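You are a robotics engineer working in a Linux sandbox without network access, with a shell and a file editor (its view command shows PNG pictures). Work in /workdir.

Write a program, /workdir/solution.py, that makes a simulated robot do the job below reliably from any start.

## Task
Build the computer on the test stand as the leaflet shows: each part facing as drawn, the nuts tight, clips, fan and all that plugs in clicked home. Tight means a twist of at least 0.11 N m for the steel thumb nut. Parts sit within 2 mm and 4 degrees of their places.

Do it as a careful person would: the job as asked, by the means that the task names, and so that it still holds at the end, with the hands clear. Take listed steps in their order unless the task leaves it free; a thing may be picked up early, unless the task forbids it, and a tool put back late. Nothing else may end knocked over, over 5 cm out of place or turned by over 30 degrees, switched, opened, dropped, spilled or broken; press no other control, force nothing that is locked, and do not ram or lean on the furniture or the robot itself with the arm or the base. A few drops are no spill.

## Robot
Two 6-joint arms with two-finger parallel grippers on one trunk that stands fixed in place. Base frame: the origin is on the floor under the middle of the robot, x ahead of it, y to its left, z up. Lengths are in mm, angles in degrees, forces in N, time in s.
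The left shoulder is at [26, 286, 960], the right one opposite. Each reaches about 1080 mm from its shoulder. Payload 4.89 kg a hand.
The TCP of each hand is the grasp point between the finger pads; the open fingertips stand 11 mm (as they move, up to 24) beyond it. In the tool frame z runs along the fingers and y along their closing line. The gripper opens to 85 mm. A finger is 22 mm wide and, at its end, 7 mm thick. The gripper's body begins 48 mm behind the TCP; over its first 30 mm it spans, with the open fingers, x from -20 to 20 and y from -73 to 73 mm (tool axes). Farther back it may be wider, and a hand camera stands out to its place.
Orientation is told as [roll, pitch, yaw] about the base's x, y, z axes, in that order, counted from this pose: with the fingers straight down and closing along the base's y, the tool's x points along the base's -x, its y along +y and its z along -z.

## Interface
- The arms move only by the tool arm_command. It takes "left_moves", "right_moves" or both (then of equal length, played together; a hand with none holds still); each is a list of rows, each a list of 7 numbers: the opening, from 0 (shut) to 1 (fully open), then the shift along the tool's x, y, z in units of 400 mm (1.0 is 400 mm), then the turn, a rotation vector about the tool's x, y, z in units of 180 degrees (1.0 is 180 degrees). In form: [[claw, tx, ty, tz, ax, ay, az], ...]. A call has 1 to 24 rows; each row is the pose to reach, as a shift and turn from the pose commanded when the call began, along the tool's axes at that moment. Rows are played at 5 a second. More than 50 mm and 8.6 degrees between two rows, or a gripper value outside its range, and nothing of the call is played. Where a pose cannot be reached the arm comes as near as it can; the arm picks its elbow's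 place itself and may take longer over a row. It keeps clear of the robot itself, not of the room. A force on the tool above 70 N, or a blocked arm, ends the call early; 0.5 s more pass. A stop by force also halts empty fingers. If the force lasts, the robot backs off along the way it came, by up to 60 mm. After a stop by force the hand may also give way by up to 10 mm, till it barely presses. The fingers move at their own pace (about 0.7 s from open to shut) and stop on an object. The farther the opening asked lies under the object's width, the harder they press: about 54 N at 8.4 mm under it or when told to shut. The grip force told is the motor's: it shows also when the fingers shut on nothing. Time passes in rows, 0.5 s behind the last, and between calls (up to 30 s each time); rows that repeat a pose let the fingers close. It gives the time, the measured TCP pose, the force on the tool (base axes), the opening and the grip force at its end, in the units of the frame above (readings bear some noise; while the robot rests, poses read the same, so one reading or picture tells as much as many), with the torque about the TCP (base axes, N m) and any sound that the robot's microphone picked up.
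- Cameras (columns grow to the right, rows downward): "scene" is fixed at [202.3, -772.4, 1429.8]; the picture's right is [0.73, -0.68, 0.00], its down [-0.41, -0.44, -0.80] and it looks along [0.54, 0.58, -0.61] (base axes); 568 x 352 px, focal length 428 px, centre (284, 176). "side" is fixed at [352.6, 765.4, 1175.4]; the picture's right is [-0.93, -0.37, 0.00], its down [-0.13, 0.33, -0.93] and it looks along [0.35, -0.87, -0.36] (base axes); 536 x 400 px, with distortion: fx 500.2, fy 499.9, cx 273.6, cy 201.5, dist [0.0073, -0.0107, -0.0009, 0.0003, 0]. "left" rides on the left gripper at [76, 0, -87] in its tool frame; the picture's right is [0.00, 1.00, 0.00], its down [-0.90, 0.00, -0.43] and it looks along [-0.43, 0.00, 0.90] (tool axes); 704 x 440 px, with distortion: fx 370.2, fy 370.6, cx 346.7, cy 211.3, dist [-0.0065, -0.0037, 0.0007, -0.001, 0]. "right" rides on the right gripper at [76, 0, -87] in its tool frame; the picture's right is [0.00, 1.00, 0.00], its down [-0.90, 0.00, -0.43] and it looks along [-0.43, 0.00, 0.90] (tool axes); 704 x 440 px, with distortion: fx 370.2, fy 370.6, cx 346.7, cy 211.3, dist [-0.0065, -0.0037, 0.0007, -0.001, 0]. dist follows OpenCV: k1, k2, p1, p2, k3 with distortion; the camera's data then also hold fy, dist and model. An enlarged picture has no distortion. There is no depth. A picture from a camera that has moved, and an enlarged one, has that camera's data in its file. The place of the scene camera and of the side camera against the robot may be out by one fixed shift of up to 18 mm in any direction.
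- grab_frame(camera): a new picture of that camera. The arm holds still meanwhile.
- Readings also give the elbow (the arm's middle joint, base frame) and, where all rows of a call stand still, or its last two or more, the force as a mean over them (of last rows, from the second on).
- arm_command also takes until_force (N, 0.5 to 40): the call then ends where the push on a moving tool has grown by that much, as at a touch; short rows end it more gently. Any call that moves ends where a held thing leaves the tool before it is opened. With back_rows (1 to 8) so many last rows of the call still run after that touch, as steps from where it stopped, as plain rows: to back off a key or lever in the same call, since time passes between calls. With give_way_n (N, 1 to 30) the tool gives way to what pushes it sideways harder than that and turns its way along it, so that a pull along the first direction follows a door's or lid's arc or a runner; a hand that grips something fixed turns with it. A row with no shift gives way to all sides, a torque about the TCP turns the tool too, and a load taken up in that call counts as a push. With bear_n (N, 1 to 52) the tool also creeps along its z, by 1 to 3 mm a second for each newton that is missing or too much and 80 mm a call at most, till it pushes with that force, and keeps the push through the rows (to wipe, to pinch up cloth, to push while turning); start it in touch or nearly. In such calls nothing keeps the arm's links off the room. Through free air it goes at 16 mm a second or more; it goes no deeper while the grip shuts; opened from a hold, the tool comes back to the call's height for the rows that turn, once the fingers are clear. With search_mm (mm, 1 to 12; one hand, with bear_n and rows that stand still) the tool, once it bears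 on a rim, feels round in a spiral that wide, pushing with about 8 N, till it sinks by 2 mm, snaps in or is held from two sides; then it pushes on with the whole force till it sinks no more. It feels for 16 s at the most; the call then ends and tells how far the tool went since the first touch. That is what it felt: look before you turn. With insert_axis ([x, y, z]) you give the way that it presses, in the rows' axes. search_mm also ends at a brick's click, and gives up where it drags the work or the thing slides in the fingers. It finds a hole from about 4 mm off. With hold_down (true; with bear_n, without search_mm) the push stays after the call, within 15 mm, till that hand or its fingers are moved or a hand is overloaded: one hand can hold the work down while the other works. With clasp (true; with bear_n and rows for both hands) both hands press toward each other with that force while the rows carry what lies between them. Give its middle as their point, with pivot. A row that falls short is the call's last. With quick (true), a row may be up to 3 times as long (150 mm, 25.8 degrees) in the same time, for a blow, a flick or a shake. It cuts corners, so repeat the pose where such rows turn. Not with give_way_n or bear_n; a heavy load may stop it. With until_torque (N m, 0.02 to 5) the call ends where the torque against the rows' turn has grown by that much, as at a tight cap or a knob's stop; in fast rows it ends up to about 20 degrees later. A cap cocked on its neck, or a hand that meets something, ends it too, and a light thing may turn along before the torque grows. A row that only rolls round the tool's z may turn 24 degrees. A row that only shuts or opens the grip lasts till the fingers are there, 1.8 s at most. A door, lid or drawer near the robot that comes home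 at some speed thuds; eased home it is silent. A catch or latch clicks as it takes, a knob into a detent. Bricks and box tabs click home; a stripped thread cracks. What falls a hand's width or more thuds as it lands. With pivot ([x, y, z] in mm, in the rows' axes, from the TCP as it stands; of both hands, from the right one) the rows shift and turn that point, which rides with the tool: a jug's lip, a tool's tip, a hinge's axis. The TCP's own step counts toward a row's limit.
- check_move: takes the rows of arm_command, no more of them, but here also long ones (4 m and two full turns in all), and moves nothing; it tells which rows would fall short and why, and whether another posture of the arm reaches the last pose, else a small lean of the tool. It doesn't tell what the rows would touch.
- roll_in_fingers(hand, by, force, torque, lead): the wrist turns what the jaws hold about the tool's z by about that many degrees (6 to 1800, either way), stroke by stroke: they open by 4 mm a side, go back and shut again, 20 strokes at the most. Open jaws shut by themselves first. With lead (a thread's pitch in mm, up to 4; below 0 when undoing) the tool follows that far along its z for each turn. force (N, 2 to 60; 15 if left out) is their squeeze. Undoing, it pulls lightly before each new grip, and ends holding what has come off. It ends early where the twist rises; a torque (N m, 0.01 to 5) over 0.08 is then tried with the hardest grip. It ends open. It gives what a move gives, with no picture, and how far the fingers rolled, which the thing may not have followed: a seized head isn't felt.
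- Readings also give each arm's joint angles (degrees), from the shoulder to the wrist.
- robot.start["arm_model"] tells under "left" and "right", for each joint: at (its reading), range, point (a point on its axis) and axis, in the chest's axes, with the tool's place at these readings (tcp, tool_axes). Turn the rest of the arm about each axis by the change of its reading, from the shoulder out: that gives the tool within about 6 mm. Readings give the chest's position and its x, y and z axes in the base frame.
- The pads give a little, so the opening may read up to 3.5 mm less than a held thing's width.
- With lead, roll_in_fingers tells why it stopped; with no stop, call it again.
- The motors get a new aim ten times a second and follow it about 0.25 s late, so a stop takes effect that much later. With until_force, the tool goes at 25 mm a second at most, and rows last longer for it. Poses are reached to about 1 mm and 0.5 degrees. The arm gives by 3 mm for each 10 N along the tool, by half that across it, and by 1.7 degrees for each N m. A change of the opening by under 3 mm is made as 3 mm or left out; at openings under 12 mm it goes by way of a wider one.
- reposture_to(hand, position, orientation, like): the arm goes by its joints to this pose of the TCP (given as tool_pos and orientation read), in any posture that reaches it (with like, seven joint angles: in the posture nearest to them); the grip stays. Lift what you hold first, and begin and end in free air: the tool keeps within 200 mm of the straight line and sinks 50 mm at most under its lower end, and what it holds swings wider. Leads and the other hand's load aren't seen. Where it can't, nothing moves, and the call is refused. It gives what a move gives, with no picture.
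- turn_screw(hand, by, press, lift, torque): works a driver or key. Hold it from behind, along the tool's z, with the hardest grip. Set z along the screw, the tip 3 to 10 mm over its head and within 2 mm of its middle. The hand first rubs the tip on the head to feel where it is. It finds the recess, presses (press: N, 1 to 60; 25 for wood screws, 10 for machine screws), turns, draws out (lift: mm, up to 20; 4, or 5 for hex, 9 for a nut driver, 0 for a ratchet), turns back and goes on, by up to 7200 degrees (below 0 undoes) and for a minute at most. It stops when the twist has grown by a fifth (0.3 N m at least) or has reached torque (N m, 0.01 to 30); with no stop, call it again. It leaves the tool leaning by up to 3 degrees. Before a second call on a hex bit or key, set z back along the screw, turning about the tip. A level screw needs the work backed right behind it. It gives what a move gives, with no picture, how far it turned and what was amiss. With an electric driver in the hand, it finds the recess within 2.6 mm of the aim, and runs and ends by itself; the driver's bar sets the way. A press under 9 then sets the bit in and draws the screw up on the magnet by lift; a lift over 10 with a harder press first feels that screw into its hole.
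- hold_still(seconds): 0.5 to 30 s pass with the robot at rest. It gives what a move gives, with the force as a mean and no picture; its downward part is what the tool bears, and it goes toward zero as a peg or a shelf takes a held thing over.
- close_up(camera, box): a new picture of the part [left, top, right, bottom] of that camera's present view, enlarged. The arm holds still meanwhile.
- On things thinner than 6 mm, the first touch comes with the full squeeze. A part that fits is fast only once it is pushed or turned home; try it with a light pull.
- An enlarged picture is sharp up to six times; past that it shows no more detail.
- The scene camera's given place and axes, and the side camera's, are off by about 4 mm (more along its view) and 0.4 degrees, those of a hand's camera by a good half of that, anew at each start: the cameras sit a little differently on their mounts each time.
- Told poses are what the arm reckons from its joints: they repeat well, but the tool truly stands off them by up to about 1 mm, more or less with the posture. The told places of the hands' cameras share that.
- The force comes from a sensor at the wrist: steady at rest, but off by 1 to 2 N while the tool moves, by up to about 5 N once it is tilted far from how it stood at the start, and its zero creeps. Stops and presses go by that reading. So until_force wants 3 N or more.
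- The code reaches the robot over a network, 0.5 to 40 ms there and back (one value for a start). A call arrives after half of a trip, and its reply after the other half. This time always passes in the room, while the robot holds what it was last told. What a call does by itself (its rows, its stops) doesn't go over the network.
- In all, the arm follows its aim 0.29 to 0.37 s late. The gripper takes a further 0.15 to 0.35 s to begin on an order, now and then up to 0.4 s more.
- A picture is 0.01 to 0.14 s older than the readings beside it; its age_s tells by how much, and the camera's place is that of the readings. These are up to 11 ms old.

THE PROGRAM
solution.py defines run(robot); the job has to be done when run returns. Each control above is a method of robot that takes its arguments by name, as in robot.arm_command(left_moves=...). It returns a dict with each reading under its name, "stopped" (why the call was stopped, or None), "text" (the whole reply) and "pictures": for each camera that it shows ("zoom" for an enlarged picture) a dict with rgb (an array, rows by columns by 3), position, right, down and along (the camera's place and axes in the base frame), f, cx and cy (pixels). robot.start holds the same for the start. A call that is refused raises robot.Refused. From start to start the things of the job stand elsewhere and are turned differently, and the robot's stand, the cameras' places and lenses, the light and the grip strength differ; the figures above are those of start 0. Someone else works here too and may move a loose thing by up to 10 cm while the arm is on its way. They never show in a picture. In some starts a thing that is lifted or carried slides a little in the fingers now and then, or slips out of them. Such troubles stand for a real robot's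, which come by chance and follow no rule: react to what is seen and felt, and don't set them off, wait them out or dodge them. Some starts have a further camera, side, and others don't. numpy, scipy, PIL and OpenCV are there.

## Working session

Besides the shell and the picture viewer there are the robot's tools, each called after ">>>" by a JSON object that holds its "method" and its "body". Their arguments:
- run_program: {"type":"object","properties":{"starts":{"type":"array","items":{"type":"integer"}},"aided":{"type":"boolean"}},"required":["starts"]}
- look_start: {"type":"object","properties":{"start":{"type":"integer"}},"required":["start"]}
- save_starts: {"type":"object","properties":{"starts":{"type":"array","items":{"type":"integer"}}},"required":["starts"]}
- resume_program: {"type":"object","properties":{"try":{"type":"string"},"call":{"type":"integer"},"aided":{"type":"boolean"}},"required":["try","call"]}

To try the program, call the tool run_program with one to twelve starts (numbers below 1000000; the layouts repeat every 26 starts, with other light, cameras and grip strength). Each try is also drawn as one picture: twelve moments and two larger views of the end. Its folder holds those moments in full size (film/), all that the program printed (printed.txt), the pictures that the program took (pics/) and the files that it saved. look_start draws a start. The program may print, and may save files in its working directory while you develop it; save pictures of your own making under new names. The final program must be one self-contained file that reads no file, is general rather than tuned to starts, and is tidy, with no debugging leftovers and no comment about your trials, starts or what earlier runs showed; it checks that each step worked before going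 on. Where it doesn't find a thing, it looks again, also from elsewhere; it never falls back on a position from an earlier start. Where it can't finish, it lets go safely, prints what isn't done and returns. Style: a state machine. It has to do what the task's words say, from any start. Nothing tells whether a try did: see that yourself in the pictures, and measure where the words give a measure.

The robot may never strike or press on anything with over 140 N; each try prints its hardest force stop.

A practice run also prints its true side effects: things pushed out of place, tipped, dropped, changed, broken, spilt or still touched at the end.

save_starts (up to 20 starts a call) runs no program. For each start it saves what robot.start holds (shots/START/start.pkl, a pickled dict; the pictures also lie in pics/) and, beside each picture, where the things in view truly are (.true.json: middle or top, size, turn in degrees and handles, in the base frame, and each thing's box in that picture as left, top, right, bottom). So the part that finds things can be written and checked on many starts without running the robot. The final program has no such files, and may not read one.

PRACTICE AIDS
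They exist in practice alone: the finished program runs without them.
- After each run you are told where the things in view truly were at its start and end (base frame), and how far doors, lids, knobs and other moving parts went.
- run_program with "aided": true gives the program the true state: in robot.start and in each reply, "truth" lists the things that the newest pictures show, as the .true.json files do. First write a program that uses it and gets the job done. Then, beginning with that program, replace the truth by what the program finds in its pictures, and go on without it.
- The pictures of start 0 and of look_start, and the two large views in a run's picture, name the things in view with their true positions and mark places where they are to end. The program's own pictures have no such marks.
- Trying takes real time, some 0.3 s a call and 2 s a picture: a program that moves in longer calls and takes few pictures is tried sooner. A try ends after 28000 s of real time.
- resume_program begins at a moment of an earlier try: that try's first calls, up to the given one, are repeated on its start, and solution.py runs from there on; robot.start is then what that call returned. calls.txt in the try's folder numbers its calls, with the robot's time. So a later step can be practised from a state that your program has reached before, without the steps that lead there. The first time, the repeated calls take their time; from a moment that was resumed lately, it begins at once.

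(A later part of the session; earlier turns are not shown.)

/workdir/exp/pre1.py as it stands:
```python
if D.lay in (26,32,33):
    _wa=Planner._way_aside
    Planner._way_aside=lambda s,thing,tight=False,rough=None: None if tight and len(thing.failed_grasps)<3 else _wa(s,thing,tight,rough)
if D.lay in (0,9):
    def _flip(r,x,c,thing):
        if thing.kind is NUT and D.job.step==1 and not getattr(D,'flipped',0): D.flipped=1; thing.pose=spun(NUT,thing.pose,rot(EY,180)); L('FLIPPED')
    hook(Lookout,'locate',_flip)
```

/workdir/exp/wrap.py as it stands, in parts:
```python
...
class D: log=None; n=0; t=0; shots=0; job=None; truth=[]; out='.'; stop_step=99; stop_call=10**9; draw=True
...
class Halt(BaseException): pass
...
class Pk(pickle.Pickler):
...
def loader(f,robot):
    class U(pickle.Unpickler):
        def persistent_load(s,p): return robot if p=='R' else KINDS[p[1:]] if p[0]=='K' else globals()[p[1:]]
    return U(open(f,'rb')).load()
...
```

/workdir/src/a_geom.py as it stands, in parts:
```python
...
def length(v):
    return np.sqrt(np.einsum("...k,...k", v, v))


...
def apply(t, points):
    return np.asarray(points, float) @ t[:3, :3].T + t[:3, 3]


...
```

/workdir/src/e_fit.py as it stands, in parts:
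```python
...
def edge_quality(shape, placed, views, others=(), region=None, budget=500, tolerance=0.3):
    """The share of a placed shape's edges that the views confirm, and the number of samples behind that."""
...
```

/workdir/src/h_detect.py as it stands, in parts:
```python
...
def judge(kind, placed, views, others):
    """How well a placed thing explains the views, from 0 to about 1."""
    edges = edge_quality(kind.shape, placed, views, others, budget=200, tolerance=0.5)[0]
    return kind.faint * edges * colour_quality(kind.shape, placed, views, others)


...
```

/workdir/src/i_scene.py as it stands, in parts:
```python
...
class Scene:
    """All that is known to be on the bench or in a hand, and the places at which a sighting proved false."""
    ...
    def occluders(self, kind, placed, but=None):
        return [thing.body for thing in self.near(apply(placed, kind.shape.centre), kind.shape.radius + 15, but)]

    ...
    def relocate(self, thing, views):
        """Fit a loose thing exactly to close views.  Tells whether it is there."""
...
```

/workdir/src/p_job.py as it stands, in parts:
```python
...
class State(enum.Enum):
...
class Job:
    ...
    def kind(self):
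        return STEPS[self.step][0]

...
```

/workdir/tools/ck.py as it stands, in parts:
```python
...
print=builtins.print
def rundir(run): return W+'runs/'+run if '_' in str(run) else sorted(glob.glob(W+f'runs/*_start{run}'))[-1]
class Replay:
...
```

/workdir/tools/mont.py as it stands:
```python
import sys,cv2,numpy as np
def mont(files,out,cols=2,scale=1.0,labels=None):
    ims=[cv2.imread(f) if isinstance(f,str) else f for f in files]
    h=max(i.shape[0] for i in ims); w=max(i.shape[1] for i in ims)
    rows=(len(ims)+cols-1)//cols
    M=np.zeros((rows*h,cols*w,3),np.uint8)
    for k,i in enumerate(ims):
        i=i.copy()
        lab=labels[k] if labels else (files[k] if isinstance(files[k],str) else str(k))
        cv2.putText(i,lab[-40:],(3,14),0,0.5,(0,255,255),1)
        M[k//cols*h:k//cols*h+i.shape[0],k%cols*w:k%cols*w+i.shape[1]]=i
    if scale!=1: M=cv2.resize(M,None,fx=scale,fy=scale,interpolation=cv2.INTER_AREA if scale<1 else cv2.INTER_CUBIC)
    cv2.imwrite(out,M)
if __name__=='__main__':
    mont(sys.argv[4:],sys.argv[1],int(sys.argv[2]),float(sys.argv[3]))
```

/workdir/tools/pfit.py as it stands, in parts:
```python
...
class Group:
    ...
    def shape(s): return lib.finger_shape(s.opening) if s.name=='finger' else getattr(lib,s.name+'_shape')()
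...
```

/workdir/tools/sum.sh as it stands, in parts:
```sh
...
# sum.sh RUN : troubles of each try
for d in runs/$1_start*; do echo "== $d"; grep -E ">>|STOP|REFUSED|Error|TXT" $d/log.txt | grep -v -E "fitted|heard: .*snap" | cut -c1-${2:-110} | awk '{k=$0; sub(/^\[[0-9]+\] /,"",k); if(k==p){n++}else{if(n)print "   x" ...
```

```bash
cd /workdir; python tools/mont.py v/a.png 1 0.8 runs/039_start3/o/0163_12* runs/039_start3/o/0167_15* runs/039_start25/o/0143*search*; ls runs/039_start25/o | grep -E "loc_thumb" | tr '\n' ' '; tools/lg 039_start25 594 680 150 | grep -E "relocate|>>|held|grips"
```

```text
0104_06_loc_thumb_nut.jpg 0139_10_loc_thumb_nut.jpg 0197_19_loc_thumb_nut.jpg 0255_23_loc_thumb_nut.jpg 0280_26_loc_thumb_nut.jpg 0298_28_loc_thumb_nut.jpg 0313_31_loc_thumb_nut.jpg 0328_33_loc_thumb_nut.jpg 0511_37_loc_thumb_nut.jpg 0527_39_loc_thumb_nut.jpg 0546_41_loc_thumb_nut.jpg 0598_45_loc_thumb_nut.jpg 0612_47_loc_thumb_nut.jpg 0626_49_loc_thumb_nut.jpg 0639_51_loc_thumb_nut.jpg 0654_53_loc_thumb_nut.jpg 0688_58_loc_thumb_nut.jpg 0696_60_loc_thumb_nut.jpg 0746_62_loc_thumb_nut.jpg 0757_64_loc_thumb_nut.jpg 0806_66_loc_thumb_nut.jpg 0821_68_loc_thumb_nut.jpg [594] >> thumb nut fitted
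[598]   relocate thumb nut True 0.42 [ -66.5 -153.    16.8][29.7 16.6 92. ] moved [-2.1 -0.7  8.7] err [-69.3 -38.9  -3.8] tilt 0
[606] >> pick: the fingers met something on their way
[612]   relocate thumb nut True 0.42 [ -51.3 -146.5   13. ][ 15.  -17.6  91.4] moved [  3.8 -14.2  -3.4] err [-65.5 -53.   -7.2] tilt 0
[620] >> pick: the fingers met something on their way
[626]   relocate thumb nut True 0.42 [ -54.1 -149.6   11. ][35.2  0.6 95.5] moved [-1.4  1.3 -2.6] err [-66.9 -51.7  -9.7] tilt 0
[631]   grips False 0.0 16.0
[633] >> pick: the fingers did not shut on the part as planned
[639]   relocate thumb nut True 0.42 [ -53.1 -149.6   11.2][30.4 -1.  92.2] moved [-0.3 -0.7  0.5] err [-67.2 -52.4  -9.3] tilt 0
[646]   grips False 0.0 16.0
[648] >> pick: the fingers did not shut on the part as planned
[654]   relocate thumb nut True 0.42 [ -58.3 -148.9    1.6][33.1  1.6 91.3] moved [ 0.9  5.  -9.8] err [-66.4 -47.4 -19. ] tilt 0
[662]   grips True 15.9 16.0
[663]   grips True 15.9 16.0
[670]   held 2 0.52 change in tool [0.3 0.1 4. ] [ 1.3  8.1 -1.4]
[671] >> insert: the right arm fell short
[677]   held 2 0.60 change in tool [  3.6   0.1 -10.5] [ 0.9 14.5 -0.9]
[677] >> insert: the thumb nut has slid in the fingers
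[678] STOP stopped in row 6 (right hand): the held thing left the tool; the commanded pose is now the measured one
[678] >> recover: the right arm was stopped: stopped in row 6 (right hand): the held thing left the tool; the commanded pose is now the measured one
```

View /workdir/v/a.png

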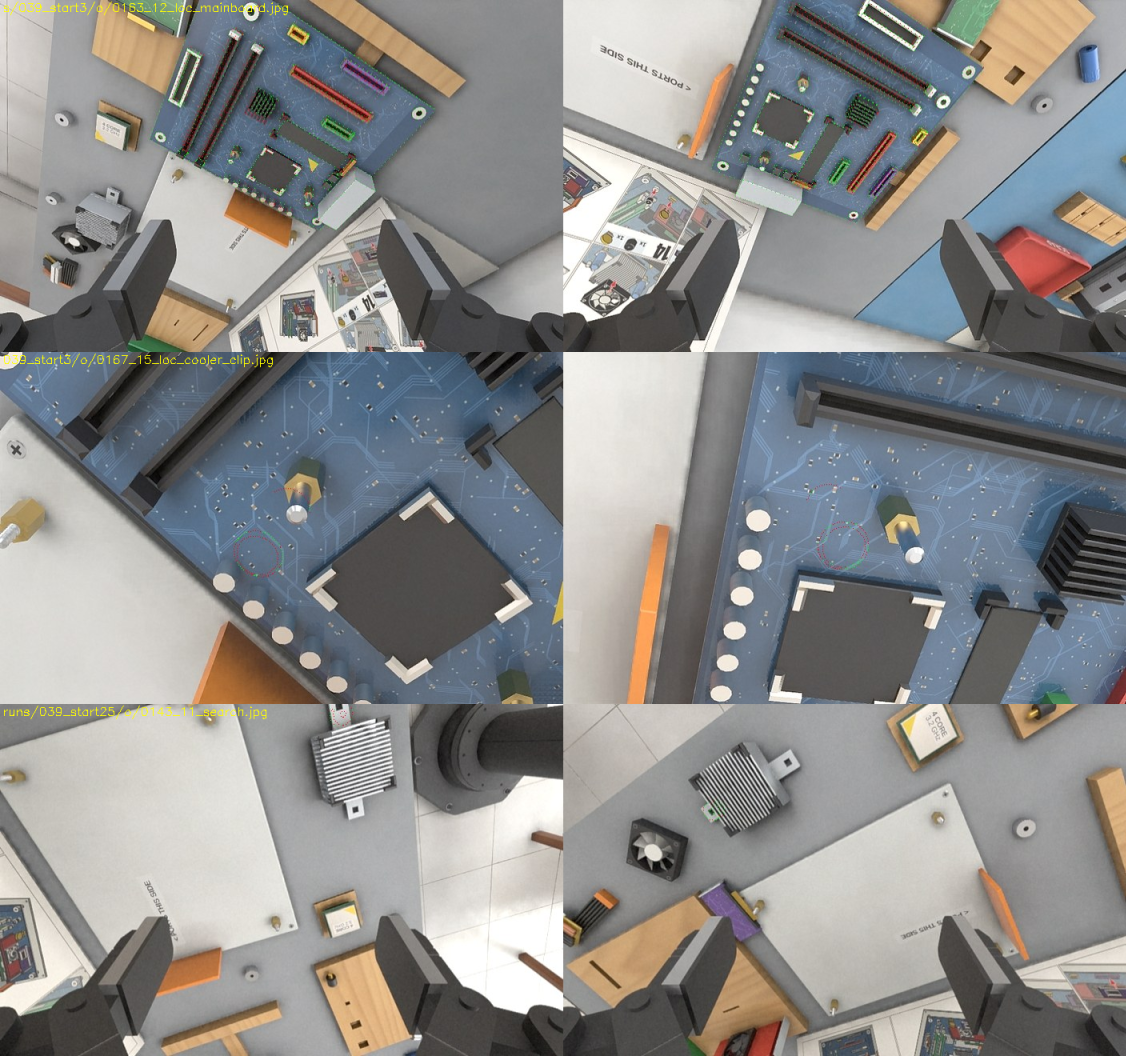

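```bash
cd /workdir; export OMP_NUM_THREADS=1; sed -n '/^def edge_quality/,$p' src/e_fit.py; sed -n '/^def cooler_shape/,/^def /p' src/d_models.py; sed -n '/^class Shape/,/^def /p' src/c_solid.py; du -sh runs/037_start26/replies.pkl
```

```text
def edge_quality(shape, placed, views, others=(), region=None, budget=500, tolerance=0.3):
    """The share of a placed shape's edges that the views confirm, and the number of samples behind that."""
    total = weight = 0.0
    for view in views:
        samples = EdgeSamples(shape, placed, view, tolerance, others, budget, region)
        if samples.count:
            pixels = max(1.2, tolerance * view.focal / float(np.median(samples.depth)))
            total += float(samples.clear @ np.minimum(samples.agreement(pixels) / 0.5, 1))
            weight += float(samples.clear.sum())
    return total / max(weight, 1.0), int(weight)


def colour_quality(shape, placed, views, others=()):
    """How well the faces of a placed shape show their colours, from 0 to 1; small patches count much."""
    colours, matches = [np.zeros((0, 3))], [np.zeros(0)]
    for view in views:
        corners = np.clip(view.project(apply(placed, shape.corners))[0], 0, (view.width - 1, view.height - 1))
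        xs, ys = np.linspace(corners.min(0), corners.max(0), 36).T
        pixels = np.stack(np.meshgrid(xs, ys), -1).reshape(-1, 2)
        _, owner, colour, normal = trace([(shape, placed)] + list(others) + view.blockers, view, pixels)
        seen = owner == 0
        if seen.any() and np.ptp(corners, axis=0).min() > 2:
            colours.append(colour[seen])
            matches.append(colour_match(view.sample(pixels[seen], 1), expected_features(colour[seen], normal[seen])))
    _, patch, sizes = np.unique(np.concatenate(colours), axis=0, return_inverse=True, return_counts=True)
    if not len(sizes):
        return 0.0
    means = np.bincount(patch.ravel(), np.concatenate(matches)) / sizes
    return float(np.exp(np.average(np.log(0.1 + 0.9 * means), weights=np.sqrt(sizes))))
def cooler_shape():
    solids = [box(square(29.8), square(29.8), (0, 3), COPPER), box(square(58.1), square(58.1), (3, 6.7), ALUMINIUM)]
    solids += [box(about(3.55 * k, 1.3), square(58.1), (6.7, 32.1), ALUMINIUM) for k in range(-8, 9)]
    for sign in (-1, 1):
        solids += [box((sign * 29, sign * 54.1), square(16.15), (3, 6.1), ALUMINIUM),
                   slab((sign * 46, 0), (5.95, 5.95), (2.97, 6.13), (90, 90, 90))]
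    return Shape(solids + socket((0, 0), (50.9, 50.9), (58, 58), (32.1, 36.1), (1.5, 1.5), BLACK, (10.5, 10.5)))


def clip_shape():
class Shape:
    """Solids for the eye, and boxes (x, y and z spans) for keeping clear."""

    def __init__(self, solids):
        self.solids = solids
        self.edge_ends = np.concatenate([s.edge_ends for s in solids])
        self.edge_normals = np.concatenate([s.edge_normals for s in solids])
        self.edge_smooth = np.concatenate([s.edge_smooth for s in solids])
        self.vertices = np.concatenate([s.vertices for s in solids])
        self.first_vertex = np.cumsum([0] + [len(s.vertices) for s in solids[:-1]])
        self.low, self.high = self.vertices.min(0), self.vertices.max(0)
        self.centre = (self.low + self.high) / 2
        self.radius = float(np.linalg.norm(self.vertices - self.centre, axis=1).max())
        self.spans = np.array([np.column_stack([s.vertices.min(0), s.vertices.max(0)]) for s in solids])
        self.hull = self.spans[np.ptp(self.spans, axis=2).min(1) > 0.1]
        self.inside = np.concatenate([0.75 * s.vertices + 0.25 * s.vertices.mean(0) for s in solids])
        self.corners = np.array(list(itertools.product(*zip(self.low, self.high))))

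    def wire(self):
        """Points along all edges, about a millimetre apart."""
        return np.concatenate([np.linspace(a, b, int(length(b - a)) + 2) for a, b in self.edge_ends])

    def holds(self, points, rim=0.0):
        """Which of the points, given in its own frame, lie in its boxes or within a rim of them."""
        return np.all((points[:, None] > self.hull[:, :, 0] - rim) & (points[:, None] < self.hull[:, :, 1] + rim), axis=2).any(1)

    def resting(self, up):
        """The pose in which it stands over the origin with a direction of its own up."""
        rotation = rot_between(up, EZ)
        return pose(-(rotation @ self.centre) * (1, 1, 0) - EZ * (self.vertices @ rotation[2]).min(), rotation)


def trace(bodies, view, pixels):
83M	runs/037_start26/replies.pkl
```

```bash
cd /workdir; export OMP_NUM_THREADS=1; mkdir -p /tmp/ds; cat > tools/t_reloc.py <<'E'
"""replays every close look of the given runs and stores (scene, thing, views) for offline tests"""
from ck import *
D.log=open('/dev/null','w'); D.draw=False; D.out='/tmp'
for run in sys.argv[1:]:
    d=rundir(run); allR=Replay(d,0).R; text=open(d+'/log.txt').read().splitlines()
    for f in sorted(glob.glob(d+'/ck/*_locate.pkl')+glob.glob(d+'/ck/*_choose.pkl')):
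        n=int(os.path.basename(f)[:4]); rep=Replay.__new__(Replay); rep.R=[r for r in allR if r[0]>n]
        job,name,D.n=loader(f,rep); D.job=job; got=[]
        if name=='choose' and os.path.exists(f.replace('choose','locate')): continue
        def grab(sc,thing,views): got.append((thing,views)); raise Halt()
        Scene.relocate=grab; D.stop_call=n+1
        try: job.run(State[name.upper()])
        except (Halt,Exception): pass
        if got:
            after=[l for l in text if l.startswith('[') and l[1].isdigit() and int(l[1:l.index(']')])>=D.n]
            note=next((l for l in after if 'relocate' in l),''),next((l.split('] ',1)[1].strip()[:50] for l in after[1:] if '>>' in l or 'grips' in l or 'SEARCH' in l or 'NUDGE' in l),'')
            Pk(open(f'/tmp/ds/{run}_{D.n:04d}.pkl','wb')).dump((job.scene,got[0][0],got[0][1],note))
E
(python tools/t_reloc.py 037_start26 037_start27 037_start28 037_start29 037_start30 037_start31 039_start3 039_start0 039_start9 &  python tools/t_reloc.py 037_start32 037_start33 037_start35 037_start38 039_start25 039_start16 039_start26 039_start31; wait) 2>&1 | tail; ls /tmp/ds | wc -l; du -sh /tmp/ds
cat > tools/t_reloc2.py <<'E'
from ck import *
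D.log=open('/dev/null','w'); D.draw=False; D.out='/tmp'
class J: robot=None
D.job=J(); k0,kn=int(sys.argv[1]),int(sys.argv[2])
for f in sorted(glob.glob('/tmp/ds/*.pkl'))[k0::kn]:
    sc,th,views,note=loader(f,None); J.scene=sc; kind=th.kind; old=th.pose; s0=th.score; oth=sc.occluders(kind,th.pose,th)
    ok=sc.relocate(th,views); p=th.pose
    e,n=edge_quality(kind.shape,p,views,oth,budget=200,tolerance=.5); n0=edge_quality(kind.shape,p,[v for v in views],(),budget=200,tolerance=.5)[1]
    print(os.path.basename(f)[:-4],kind.name.replace(' ','_'),ok,'prior %.2f judge %.2f edge %.2f vis %.2f'%(s0,judge(kind,p,views,oth),e,n/max(n0,1)),'upz %.2f'%p[2,2],'low %.0f'%(apply(p,kind.shape.vertices)[:,2].min()-sc.level),'mv %.0f'%length(apply(p,kind.shape.centre)-apply(old,kind.shape.centre)),'|',note[1],flush=True)
E
(python tools/t_reloc2.py 0 2 > /tmp/r0.txt & python tools/t_reloc2.py 1 2 > /tmp/r1.txt; wait) 2>&1 | tail -5; cat /tmp/r0.txt /tmp/r1.txt | sort > /tmp/rl.txt; wc -l /tmp/rl.txt; awk '$3=="True"{a[$2]=a[$2]" "$7} END{for(k in a)print k,a[k]}' /tmp/rl.txt | while read k v; do echo $k $(echo $v | tr ' ' '\n' | sort -n | awk '{x[NR]=$1} END{print "n",NR,"min",x[1],x[2],x[3],x[4],"med",x[int(NR/2)+1]}'); done; awk '$3=="True" && $7<0.47' /tmp/rl.txt | cut -c1-150
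```

```text
locate: the left arm fell short
not done: power module, network card, graphics card, diagnostic card, beeper, coin cell
not done: mainboard, thumb nut, thumb nut, thumb nut, thumb nut, processor, storage stick, cooler, cooler clip, cooler clip, fan, memory module, memory module, power module, network card, graphics card, diagnostic card, beeper, coin cell
locate: the right arm fell short
locate: the left arm fell short
not done: beeper, coin cell
no thumb nut was found
not done: thumb nut, processor, storage stick, cooler, cooler clip, cooler clip, fan, memory module, memory module, power module, network card, graphics card, diagnostic card, beeper, coin cell
336
646M	/tmp/ds
336 /tmp/rl.txt
beeper n 35 min 0.39 0.41 0.52 0.52 med 0.60
cooler n 7 min 0.63 0.67 0.68 0.72 med 0.72
processor n 9 min 0.59 0.59 0.71 0.77 med 0.77
mainboard n 26 min 0.52 0.53 0.54 0.55 med 0.58
fan n 6 min 0.57 0.60 0.63 0.65 med 0.65
cooler_clip n 28 min 0.35 0.42 0.43 0.43 med 0.91
network_card n 16 min 0.50 0.54 0.56 0.59 med 0.68
storage_stick n 10 min 0.50 0.55 0.55 0.60 med 0.64
coin_cell n 14 min 0.57 0.58 0.61 0.62 med 0.72
diagnostic_card n 13 min 0.54 0.57 0.57 0.61 med 0.66
memory_module n 17 min 0.35 0.39 0.43 0.43 med 0.57
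graphics_card n 16 min 0.33 0.43 0.53 0.54 med 0.57
thumb_nut n 90 min 0.21 0.28 0.29 0.29 med 0.70
power_module n 17 min 0.49 0.50 0.51 0.51 med 0.56
037_start27_0102 graphics_card True prior 0.54 judge 0.43 edge 0.52 vis 1.00 upz 0.36 low 2 mv 22 | grips False 51.3 57.4
037_start27_0209 thumb_nut True prior 0.54 judge 0.45 edge 0.66 vis 1.00 upz 1.00 low 13 mv 0 | grips True 15.6 16.0
037_start28_0089 memory_module True prior 0.37 judge 0.39 edge 0.43 vis 0.99 upz 1.00 low 7 mv 1 | grips True 58.0 57.4
037_start28_0161 thumb_nut True prior 0.78 judge 0.39 edge 0.59 vis 1.00 upz 1.00 low 13 mv 1 | grips True 15.6 16.0
037_start28_0739 memory_module True prior 0.42 judge 0.43 edge 0.46 vis 1.00 upz 1.00 low 7 mv 0 | grips True 6.5 6.4
037_start28_0777 memory_module True prior 0.48 judge 0.43 edge 0.45 vis 1.00 upz 1.00 low 7 mv 1 | grips True 6.5 6.4
037_start29_1705 thumb_nut True prior 0.70 judge 0.35 edge 0.47 vis 0.88 upz 1.00 low 20 mv 1 | grips True 15.6 16.0
037_start30_0085 memory_module True prior 0.41 judge 0.45 edge 0.44 vis 1.00 upz 1.00 low 7 mv 1 | grips True 15.6 16.0
037_start30_0210 thumb_nut True prior 0.58 judge 0.43 edge 0.64 vis 1.00 upz 1.00 low 12 mv 1 | grips True 16.1 16.0
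037_start30_0803 memory_module True prior 0.45 judge 0.44 edge 0.43 vis 1.00 upz 1.00 low 7 mv 0 | grips True 6.4 6.4
037_start30_1077 beeper True prior 0.60 judge 0.39 edge 0.56 vis 1.00 upz -0.01 low 12 mv 2 | grips True 12.1 12.5
037_start31_0291 thumb_nut True prior 0.21 judge 0.41 edge 0.48 vis 0.91 upz 1.00 low 7 mv 12 | SEARCH  step 1 t=576 cpu=38
037_start32_0481 thumb_nut True prior 0.74 judge 0.42 edge 0.61 vis 1.00 upz 1.00 low 12 mv 1 | grips True 16.0 16.0
037_start35_0178 thumb_nut True prior 0.44 judge 0.42 edge 0.63 vis 1.00 upz 1.00 low 13 mv 2 | grips True 14.8 16.0
037_start35_0233 thumb_nut True prior 0.62 judge 0.45 edge 0.68 vis 1.00 upz 1.00 low 13 mv 1 | grips True 15.6 16.0
037_start38_0085 memory_module True prior 0.41 judge 0.35 edge 0.37 vis 0.99 upz 1.00 low 7 mv 1 | grips True 12.8 13.0
037_start38_0757 memory_module True prior 0.42 judge 0.45 edge 0.44 vis 1.00 upz 1.00 low 7 mv 0 | grips True 6.5 6.4
039_start0_0215 thumb_nut True prior 0.74 judge 0.40 edge 0.54 vis 1.00 upz 0.10 low 12 mv 2 | grips True 14.9 16.0
039_start16_0090 thumb_nut True prior 0.39 judge 0.46 edge 0.65 vis 1.00 upz 1.00 low 12 mv 0 | grips True 38.9 43.5
039_start16_0541 thumb_nut True prior 0.46 judge 0.46 edge 0.66 vis 1.00 upz 1.00 low 13 mv 0 | grips True 15.7 16.0
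039_start25_0085 graphics_card True prior 0.38 judge 0.33 edge 0.52 vis 0.99 upz 1.00 low 13 mv 7 | SEARCH  step 0 t=201 cpu=27
039_start25_0280 thumb_nut True prior 0.93 judge 0.45 edge 0.66 vis 0.94 upz -1.00 low 13 mv 21 | grips True 15.3 16.0
039_start25_0298 thumb_nut True prior 0.51 judge 0.21 edge 0.32 vis 0.61 upz 0.99 low -2 mv 11 | grips True 15.9 18.0
039_start25_0313 thumb_nut True prior 0.42 judge 0.32 edge 0.40 vis 1.00 upz 0.89 low 9 mv 5 | >> pick: the fingers met something on their way
039_start25_0511 thumb_nut True prior 0.42 judge 0.34 edge 0.43 vis 1.00 upz 0.87 low 4 mv 5 | >> pick: the fingers met something on their way
039_start25_0598 thumb_nut True prior 0.42 judge 0.30 edge 0.37 vis 1.00 upz 0.83 low 12 mv 9 | >> pick: the fingers met something on their way
039_start25_0612 thumb_nut True prior 0.42 judge 0.29 edge 0.32 vis 1.00 upz 0.92 low 10 mv 15 | >> pick: the fingers met something on their way
039_start25_0626 thumb_nut True prior 0.42 judge 0.29 edge 0.32 vis 1.00 upz 0.82 low 6 mv 3 | grips False 0.0 16.0
039_start25_0639 thumb_nut True prior 0.42 judge 0.28 edge 0.31 vis 1.00 upz 0.86 low 7 mv 1 | grips False 0.0 16.0
039_start25_0654 thumb_nut True prior 0.42 judge 0.33 edge 0.39 vis 1.00 upz 0.84 low -3 mv 11 | grips True 15.9 16.0
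039_start26_0287 beeper True prior 0.62 judge 0.41 edge 0.59 vis 1.00 upz -0.07 low 11 mv 1 | grips True 11.9 12.5
039_start3_0167 cooler_clip True prior 0.42 judge 0.35 edge 0.45 vis 0.87 upz 0.99 low 6 mv 3 | grips False 0.0 13.0
039_start3_0184 cooler_clip True prior 0.42 judge 0.42 edge 0.52 vis 0.84 upz 0.95 low 2 mv 5 | grips False 0.0 13.0
039_start3_0202 cooler_clip True prior 0.42 judge 0.43 edge 0.51 vis 0.87 upz 0.97 low 1 mv 6 | grips False 0.0 13.0
039_start3_0219 cooler_clip True prior 0.43 judge 0.43 edge 0.50 vis 0.90 upz 0.84 low 5 mv 6 | grips False 0.0 13.0
```

```bash
cd /workdir && ls && wc -l src/*.py && cat cfg.py && df -h /workdir | tail -1 && nproc && free -g | head -2
```

```text
cfg.py
exp
old
pics
runs
shots
solution.py
src
start0
tools
v
   136 src/a_geom.py
    76 src/b_kin.py
   134 src/c_solid.py
   234 src/d_models.py
   298 src/e_fit.py
    85 src/f_clear.py
   229 src/g_kinds.py
   219 src/h_detect.py
   280 src/i_scene.py
   182 src/j_arm.py
   105 src/k_travel.py
    31 src/l_calib.py
   388 src/m_plan.py
   162 src/n_crew.py
   330 src/o_hands.py
   260 src/p_job.py
  3149 total
stop_step=99
steps={26:[0,17],32:[0,13],33:[0],31:[0],0:[0,1],9:[0,1],3:[0,1,2,3,4],25:[0,1,2,3,4],16:[0,1,2,3,4]}
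pre='pre1.py'
/dev/vda        252G  8.3G   73G  11% /
2
               total        used        free      shared  buff/cache   available
Mem:               3           0           2           0           1           3
```

```bash
cd /workdir && cat src/i_scene.py
```

```text
# ----------------------------------------------------------------------------
# The scene: what is where.
# ----------------------------------------------------------------------------

# Boxes in the stand's frame: the benches, the wall, the leaflet's prop, and the neighbours' work on either side.
KEEP_OUT = [((-2000, 2000), (-262, 600), (-740, 0)), ((-2000, 2000), (322, 600), (0, 1200)),
            ((-215, 205), (160, 330), (0, 55)), ((-215, 205), (215, 330), (0, 150)),
            ((-1200, -535), (-230, 330), (0, 55)), ((-1200, -600), (120, 330), (0, 280)),
            ((-1250, -690), (-190, 330), (0, 420)), ((575, 1200), (-330, 100), (0, 45))]
BENCH_AREA = ((-530, 580), (-275, 300))
FREE_BENCH = ((-452, 462), (-240, 280), (0, 0))
SPOT_YAWS = 12
USUAL_BENCH_HEIGHT = 740.0
SURE, LIKELY, POSSIBLE = 0.42, 0.28, 0.2


class Thing:
    """A thing that was found; seat is its place once it is fitted, and stuck tells that no hand got at it."""

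    def __init__(self, kind, placed, score=1.0):
        self.kind, self.pose, self.score = kind, placed, score
        self.seat, self.held, self.exact, self.stuck = None, False, False, False
        self.failed_grasps = []

    @property
    def centre(self):
        return apply(self.pose, self.kind.shape.centre)

    @property
    def body(self):
        return self.kind.shape, self.pose

    @property
    def loose(self):
        return bool(self.kind.grips) and self.seat is None and not self.held

    @property
    def movable(self):
        return self.loose and not self.stuck

    def boxes(self):
        return Boxes.at(self.kind.shape.hull, self.pose)


class Scene:
    """All that is known to be on the bench or in a hand, and the places at which a sighting proved false."""

    def __init__(self, stand):
        self.stand, self.leaflet = Thing(STAND, stand), Thing(LEAFLET, stand @ LEAFLET_BY_STAND)
        self.things = [self.stand, self.leaflet]
        self.false_sightings = []

    @property
    def level(self):
        return self.stand.pose[2, 3]

    def local(self, points):
        return apply(inverse(self.stand.pose), points)

    def of_kind(self, kind):
        return [thing for thing in self.things if thing.kind is kind]

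    def missing(self, kind, score=0.0):
        """How many of a kind are not known with at least that score."""
        return kind.count - sum(thing.score >= score for thing in self.of_kind(kind))

    def near(self, point, gap, but=None):
        """The things, not in a hand, that may come within a gap of a point."""
        return [thing for thing in self.things
                if thing is not but and not thing.held and length(thing.centre - point) < gap + thing.kind.shape.radius]

    def obstacles(self, but=()):
        return Boxes.joined([Boxes.at(KEEP_OUT, self.stand.pose)] + [t.boxes() for t in self.things if t not in but and not t.held])

    def occluders(self, kind, placed, but=None):
        return [thing.body for thing in self.near(apply(placed, kind.shape.centre), kind.shape.radius + 15, but)]

    def plausible(self, kind, placed, but=None):
        """Whether a pose is on the bench or on something, and sunk neither into it nor into another thing."""
        centre = apply(placed, kind.shape.centre)
        lowest = apply(placed, kind.shape.vertices)[:, 2].min() - self.level
        if not (self.on_bench(centre) and -5 < lowest < 85):
            return False
        near = self.near(centre, kind.shape.radius + 10, but)
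        boxes = Boxes.at(kind.shape.hull, placed, 0)
        if lowest > 23 and all(thing is self.leaflet or boxes.gaps(thing.boxes(), 9)[0] >= 9 for thing in near):
            return False
        on_leaflet = apply(inverse(self.leaflet.pose), centre)
        if abs(on_leaflet[0]) < 205 and on_leaflet[2] < 1:
            return False
        points = apply(placed, kind.shape.inside[::1 + len(kind.shape.inside) // 150]) + 2.5 * EZ * bool(kind.grips)
        rivals = [thing for thing in near if kind in FIXTURES or thing.kind not in FIXTURES + [PEDESTAL]]
        return all(thing.kind.shape.holds(apply(inverse(thing.pose), points)).mean() < 0.15 for thing in rivals)

    def loose_in(self, boxes, but=None):
        """The loose things that reach into boxes, the highest first."""
        return sorted((thing for thing in self.things if thing.movable and thing is not but and thing.boxes().gaps(boxes, 1)[0] < 0),
                      key=lambda thing: -thing.centre[2])

    def lying_on(self, thing):
        """The loose thing that would be lifted along with this one, if any."""
        def overlap(lifted, still):
            return -Boxes.at(lifted.kind.shape.hull, shifted(lifted.pose, EZ * vec(4, 9, 16)[:, None]), 0).gaps(still.boxes(), 1)[0]

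        near = [other for other in self.near(thing.centre, thing.kind.shape.radius, thing) if other.movable]
        return next((other for other in near if overlap(thing, other) > max(1.5, overlap(other, thing) + 0.5)), None)

    def free_spots(self, thing, up, shoulders):
        """Poses, in rounds of SPOT_YAWS, in which a thing can lie with a direction of its own up, and their costs.

        Spots cost more where only one arm reaches them, and near the bench's edge for what may roll.
        """
        attitude = thing.kind.shape.resting(up)
        places, costs = self._places_on_rest(thing) if thing.kind is BOARD else self._free_places(thing, attitude)
        costs += sum(np.maximum(length((places - shoulder)[:, :2]) - 860, 0) / 12 for shoulder in shoulders)
        if thing.kind.turns == ROUND and abs(up[2]) < 0.5:
            costs += np.maximum(FREE_BENCH[1][0] + 50 - self.local(places)[:, 1], 0) / 8
        best = []
        for k in np.argsort(costs)[:np.isfinite(costs).sum()]:
            if len(best) < 50 and np.sum(length(places[best] - places[k]) < 70) < (50 if thing.kind is BOARD else 8):
                best.append(k)
        spots = pose(places[best, None], self.stand.pose[:3, :3] @ yaws(SPOT_YAWS)) @ attitude
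        spots, costs = spots.reshape(-1, 4, 4), np.repeat(costs[best], SPOT_YAWS)
        if thing.kind is BOARD:
            around = [Boxes.at(KEEP_OUT[1:], self.stand.pose)] + [t.boxes() for t in self.things if t.kind not in (BOARD, REST)]
            gaps = Boxes.at(BOARD.shape.hull[:2], spots).gaps(Boxes.joined(around), 6)
            costs += np.where(gaps > 1, 6 / np.maximum(gaps, 1), np.inf)
        return spots, costs

    def _places_on_rest(self, board):
        """Points on the board's rest, which is under where the board has lain unless it was seen, and their costs."""
        middle = next((rest.centre for rest in self.of_kind(REST)), board.centre)
        shifts = np.array([(x, y, 0) for x in range(-45, 46, 15) for y in range(-45, 46, 15)])
        return middle * (1, 1, 0) + (self.level + REST.shape.high[2]) * EZ + shifts, length(shifts) / 25

    def _free_places(self, thing, attitude):
        """Points on the bench, the rack and the block, and their costs by the room that they leave round a thing."""
        radius = length(apply(attitude, thing.kind.shape.vertices)[:, :2]).max()
        places, rooms = [], []
        for ground in [None] + [holder for holder in self.things if holder.kind in (RACK, BLOCK)]:
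            xs, ys, (_, top) = ground.kind.shape.spans[0] if ground else FREE_BENCH
            axes = [np.linspace(low + 0.8 * radius + 6, high - 0.8 * radius - 6, int((high - low) / 15)) for low, high in (xs, ys)]
            grid = apply((ground or self.stand).pose, list(itertools.product(*axes, [top])))
            around = [Boxes.at(KEEP_OUT[1:], self.stand.pose)] + [t.boxes() for t in self.things if t not in (thing, ground)]
            if ground and radius < 20:
                around.append(Boxes.at(ground.kind.shape.spans[1:], ground.pose))
            if not ground or 1.6 * radius + 12 < min(np.ptp(xs), np.ptp(ys)):
                places.append(grid)
                rooms.append(Boxes.at([((0, 0), (0, 0), (-top, 60))], pose(grid)).gaps(Boxes.joined(around), radius + 32) - radius)
        places, rooms = np.concatenate(places), np.concatenate(rooms)
        costs = 80 / np.maximum(rooms, 1) + length(places - self.stand.pose[:3, 3]) / 200 + 20 * (length((places - thing.centre)[:, :2]) < 50)
        return places, np.where(rooms > 3, costs, np.inf)

    def meeting_places(self):
        """Points at which two hands may meet, and their costs: low over the bench is best."""
        places = np.array(list(itertools.product((-400, -290, -190, 0, 190, 290, 400), (-330, -195, -70), (75, 125, 190))))
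        return apply(self.stand.pose, places), places[:, 2] / 80 + 4 * (places[:, 1] < BENCH_AREA[1][0]) + (places[:, 0] == 0)

    def covered(self, point, view):
        """Whether a view shows a known part at a point."""
        parts = [thing.body for thing in self.near(point, 10) if thing.kind.grips]
        return trace(parts, view, view.project(point)[0][None])[1][0] >= 0

    def on_bench(self, points):
        x, y, _ = np.moveaxis(self.local(points), -1, 0)
        return (BENCH_AREA[0][0] < x) & (x < BENCH_AREA[0][1]) & (BENCH_AREA[1][0] < y) & (y < BENCH_AREA[1][1])

    def shows(self, view, points):
        """Which points are on the bench and not hidden from a view by the leaflet."""
        eye, ends = (apply(inverse(self.leaflet.pose), place) for place in (view.position, points))
        crossing = eye + (ends - eye) * eye[2] / (eye[2] - ends[..., 2:])
        hidden = (eye[2] * ends[..., 2] < 0) & (np.abs(crossing[..., 0]) < 208) & (crossing[..., 1] > 10)
        return self.on_bench(points) & ~hidden

    def discover(self, sights, kinds, all_ups=False):
        """Look in the sights for the things of these kinds that are not known for sure."""
        views, kinds = [view for view, _, _ in sights], [kind for kind in kinds if self.missing(kind, SURE) > 0]
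        for kind, matches in candidates(kinds, sights, all_ups, self.shows).items():
            wanted, apart = self.missing(kind, SURE), max(0.3 * kind.shape.radius, 9)
            known = [thing.centre for thing in self.of_kind(kind) if thing.score >= SURE and not thing.held]
            known += [place for false_kind, place in self.false_sightings if false_kind is kind]
            found, tried = [thing for thing in self.of_kind(kind) if thing.score < SURE], []
            self.things = [thing for thing in self.things if thing not in found]
            matches.sort(key=lambda match: -match[0] * kind.likelihood(match[1]) * (0.4 if self.covered(match[1][:3, 3], match[2]) else 1))
            for _, start, view in matches:
                centre = apply(start, kind.shape.centre)
                sure = [thing.centre for thing in found if thing.score >= SURE]
                if len(sure) >= wanted or len(tried) >= 3 * wanted + (16 if all_ups else 6):
                    break
                if any(length((centre - place)[:2]) < apart for place in known + sure):
                    continue
                if any(shift < 4 and turn < 15 for shift, turn in (distance(start, other) for other in tried)):
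                    continue
                tried.append(start)
                chosen = [view] + best_views([v for v in views if v is not view], centre, 2 + 2 * (kind.cell > 2))
                score, placed = refine(kind, start, chosen, self.occluders(kind, start), 2.5 * kind.cell + 2)
                score *= 0.6 if kind.cell == 1 and self.covered(centre, view) else 1
                if score > POSSIBLE and self.plausible(kind, placed):
                    found.append(Thing(kind, nut_way_round(placed, EZ) if kind is NUT else placed, score))
            for thing in sorted(found, key=lambda thing: -thing.score):
                if self.missing(kind) > 0 and self.plausible(kind, thing.pose):
                    self.things.append(thing)

    def relocate(self, thing, views):
        """Fit a loose thing exactly to close views.  Tells whether it is there."""
        kind, others = thing.kind, self.occluders(thing.kind, thing.pose, thing)

        def fitted(start, reach, thorough):
            score, placed = refine(kind, start, views, others, reach, thorough)
            return score * self.plausible(kind, placed, thing), placed

        best = fitted(thing.pose, 7, True)
        if best[0] < 0.55:
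            ground = thing.centre * (1, 1, 0) + EZ * max(apply(thing.pose, kind.shape.vertices)[:, 2].min(), self.level)
            matches = candidates([kind], [(view, ground, 12 + 0.5 * kind.shape.radius) for view in views], True)[kind]
            starts = [start for _, start, _ in matches[:4]] + [shifted(thing.pose, rise * EZ) for rise in (7, -7)]
            starts += [spun(kind, best[1], rot(axis, lean)) for axis in (EX, EY, EZ) for lean in (18, -18) if abs(best[1][2, :3] @ axis) < 0.8]
            tries = [fitted(start, 2.5 * kind.cell + 2, False) for start in starts]
            for _, start in sorted(tries, key=lambda result: -result[0])[:2]:
                best = max(best, fitted(start, 2, True), key=lambda result: result[0])
        if best[0] < (POSSIBLE if thing.score >= SURE else LIKELY):
            return False
        thing.score, thing.exact, placed = max(best[0], SURE), True, best[1]
        if kind is NUT:
            placed = nut_way_round(placed, thing.pose[:3, 2] + 0.1 * EZ)
        thing.pose = clip_way_round(placed, views) if kind is CLIP else placed
        return True

    def unstick(self):
        """Something has been taken away, so each thing deserves a new try."""
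        for thing in self.things:
            thing.stuck = False

    def nearest_loose(self, thing):
        """The loose thing that lies nearest to a thing, if it is within a hand's width."""
        gaps = {other: other.boxes().gaps(thing.boxes(), 40)[0] for other in self.things if other.movable and other is not thing}
        return min((other for other in gaps if gaps[other] < 40), key=gaps.get, default=None)

    def find_pedestal(self, sights):
        """The processor's pedestal is under it if that lies high with nothing else to bear it; else it shows."""
        for processor in self.of_kind(PROCESSOR):
            under = pose(processor.centre * (1, 1, 0) + self.level * EZ, rot(EZ, heading(processor.pose[:3, 0])))
            if processor.pose[2, 3] > self.level + 8 and self.plausible(PEDESTAL, under, processor):
                self.things.append(Thing(PEDESTAL, under))
        self.discover(sights, [PEDESTAL])

    def fit_leaflet(self, views):
        start = self.stand.pose @ LEAFLET_BY_STAND
        prior = start, stiffness((15, 5, 0.3), (0.3, 0.2, 2), self.stand.pose)
        self.leaflet.pose = fit_shape(LEAFLET.shape, start, views, 16, prior, budget=100, finest=2).pose


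def find_stand(views):
    """The stand's pose in pictures from high above, or None."""
    sights = [(view, view.on_level(view.centre, USUAL_BENCH_HEIGHT), 420) for view in views]
    results = []
    for _, start, view in candidates([STAND], sights)[STAND][:5]:
        chosen = [view] + best_views([v for v in views if v is not view], start[:3, 3], 2)
        placed = fit_shape(STAND.shape, start, chosen, 16, (start, stiffness(30, (0.3, 0.3, 10))), budget=200, finest=3).pose
        results.append((judge(STAND, placed, chosen, ()), placed))
    score, placed = max(results, key=lambda result: result[0], default=(0, None))
    return placed if score > POSSIBLE else None


def bench_gain(views, stand=None):
    """The gains that make the commonest greyish colour, round the stand if that is known, the bench's grey."""
    places = [(x, y, 0) for x in range(-400, 400, 12) for y in range(-240, 110, 12) if x < -135 or y < -125]
    colours = []
    for view in views:
        pixels = np.mgrid[:view.width:9, :view.height:9].reshape(2, -1).T if stand is None else view.project(apply(stand, places))[0]
        pixels = pixels[view.holds(pixels) & ~view.behind_fingers(pixels)].astype(int)
        colours.append(cv2.blur(view.rgb, (5, 5))[pixels[:, 1], pixels[:, 0]])
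    colours = np.concatenate(colours).astype(float)
    colours = colours[::1 + len(colours) // 800]
    features = colour_features(colours) * (0.4, 1, 1)
    alike = length(features[:, None] - features) < 0.05
    greyish = length(features[:, 1:]) < 0.3
    return np.float32(BENCH / np.median(colours[alike[(alike.sum(1) * greyish).argmax()]], axis=0))
```

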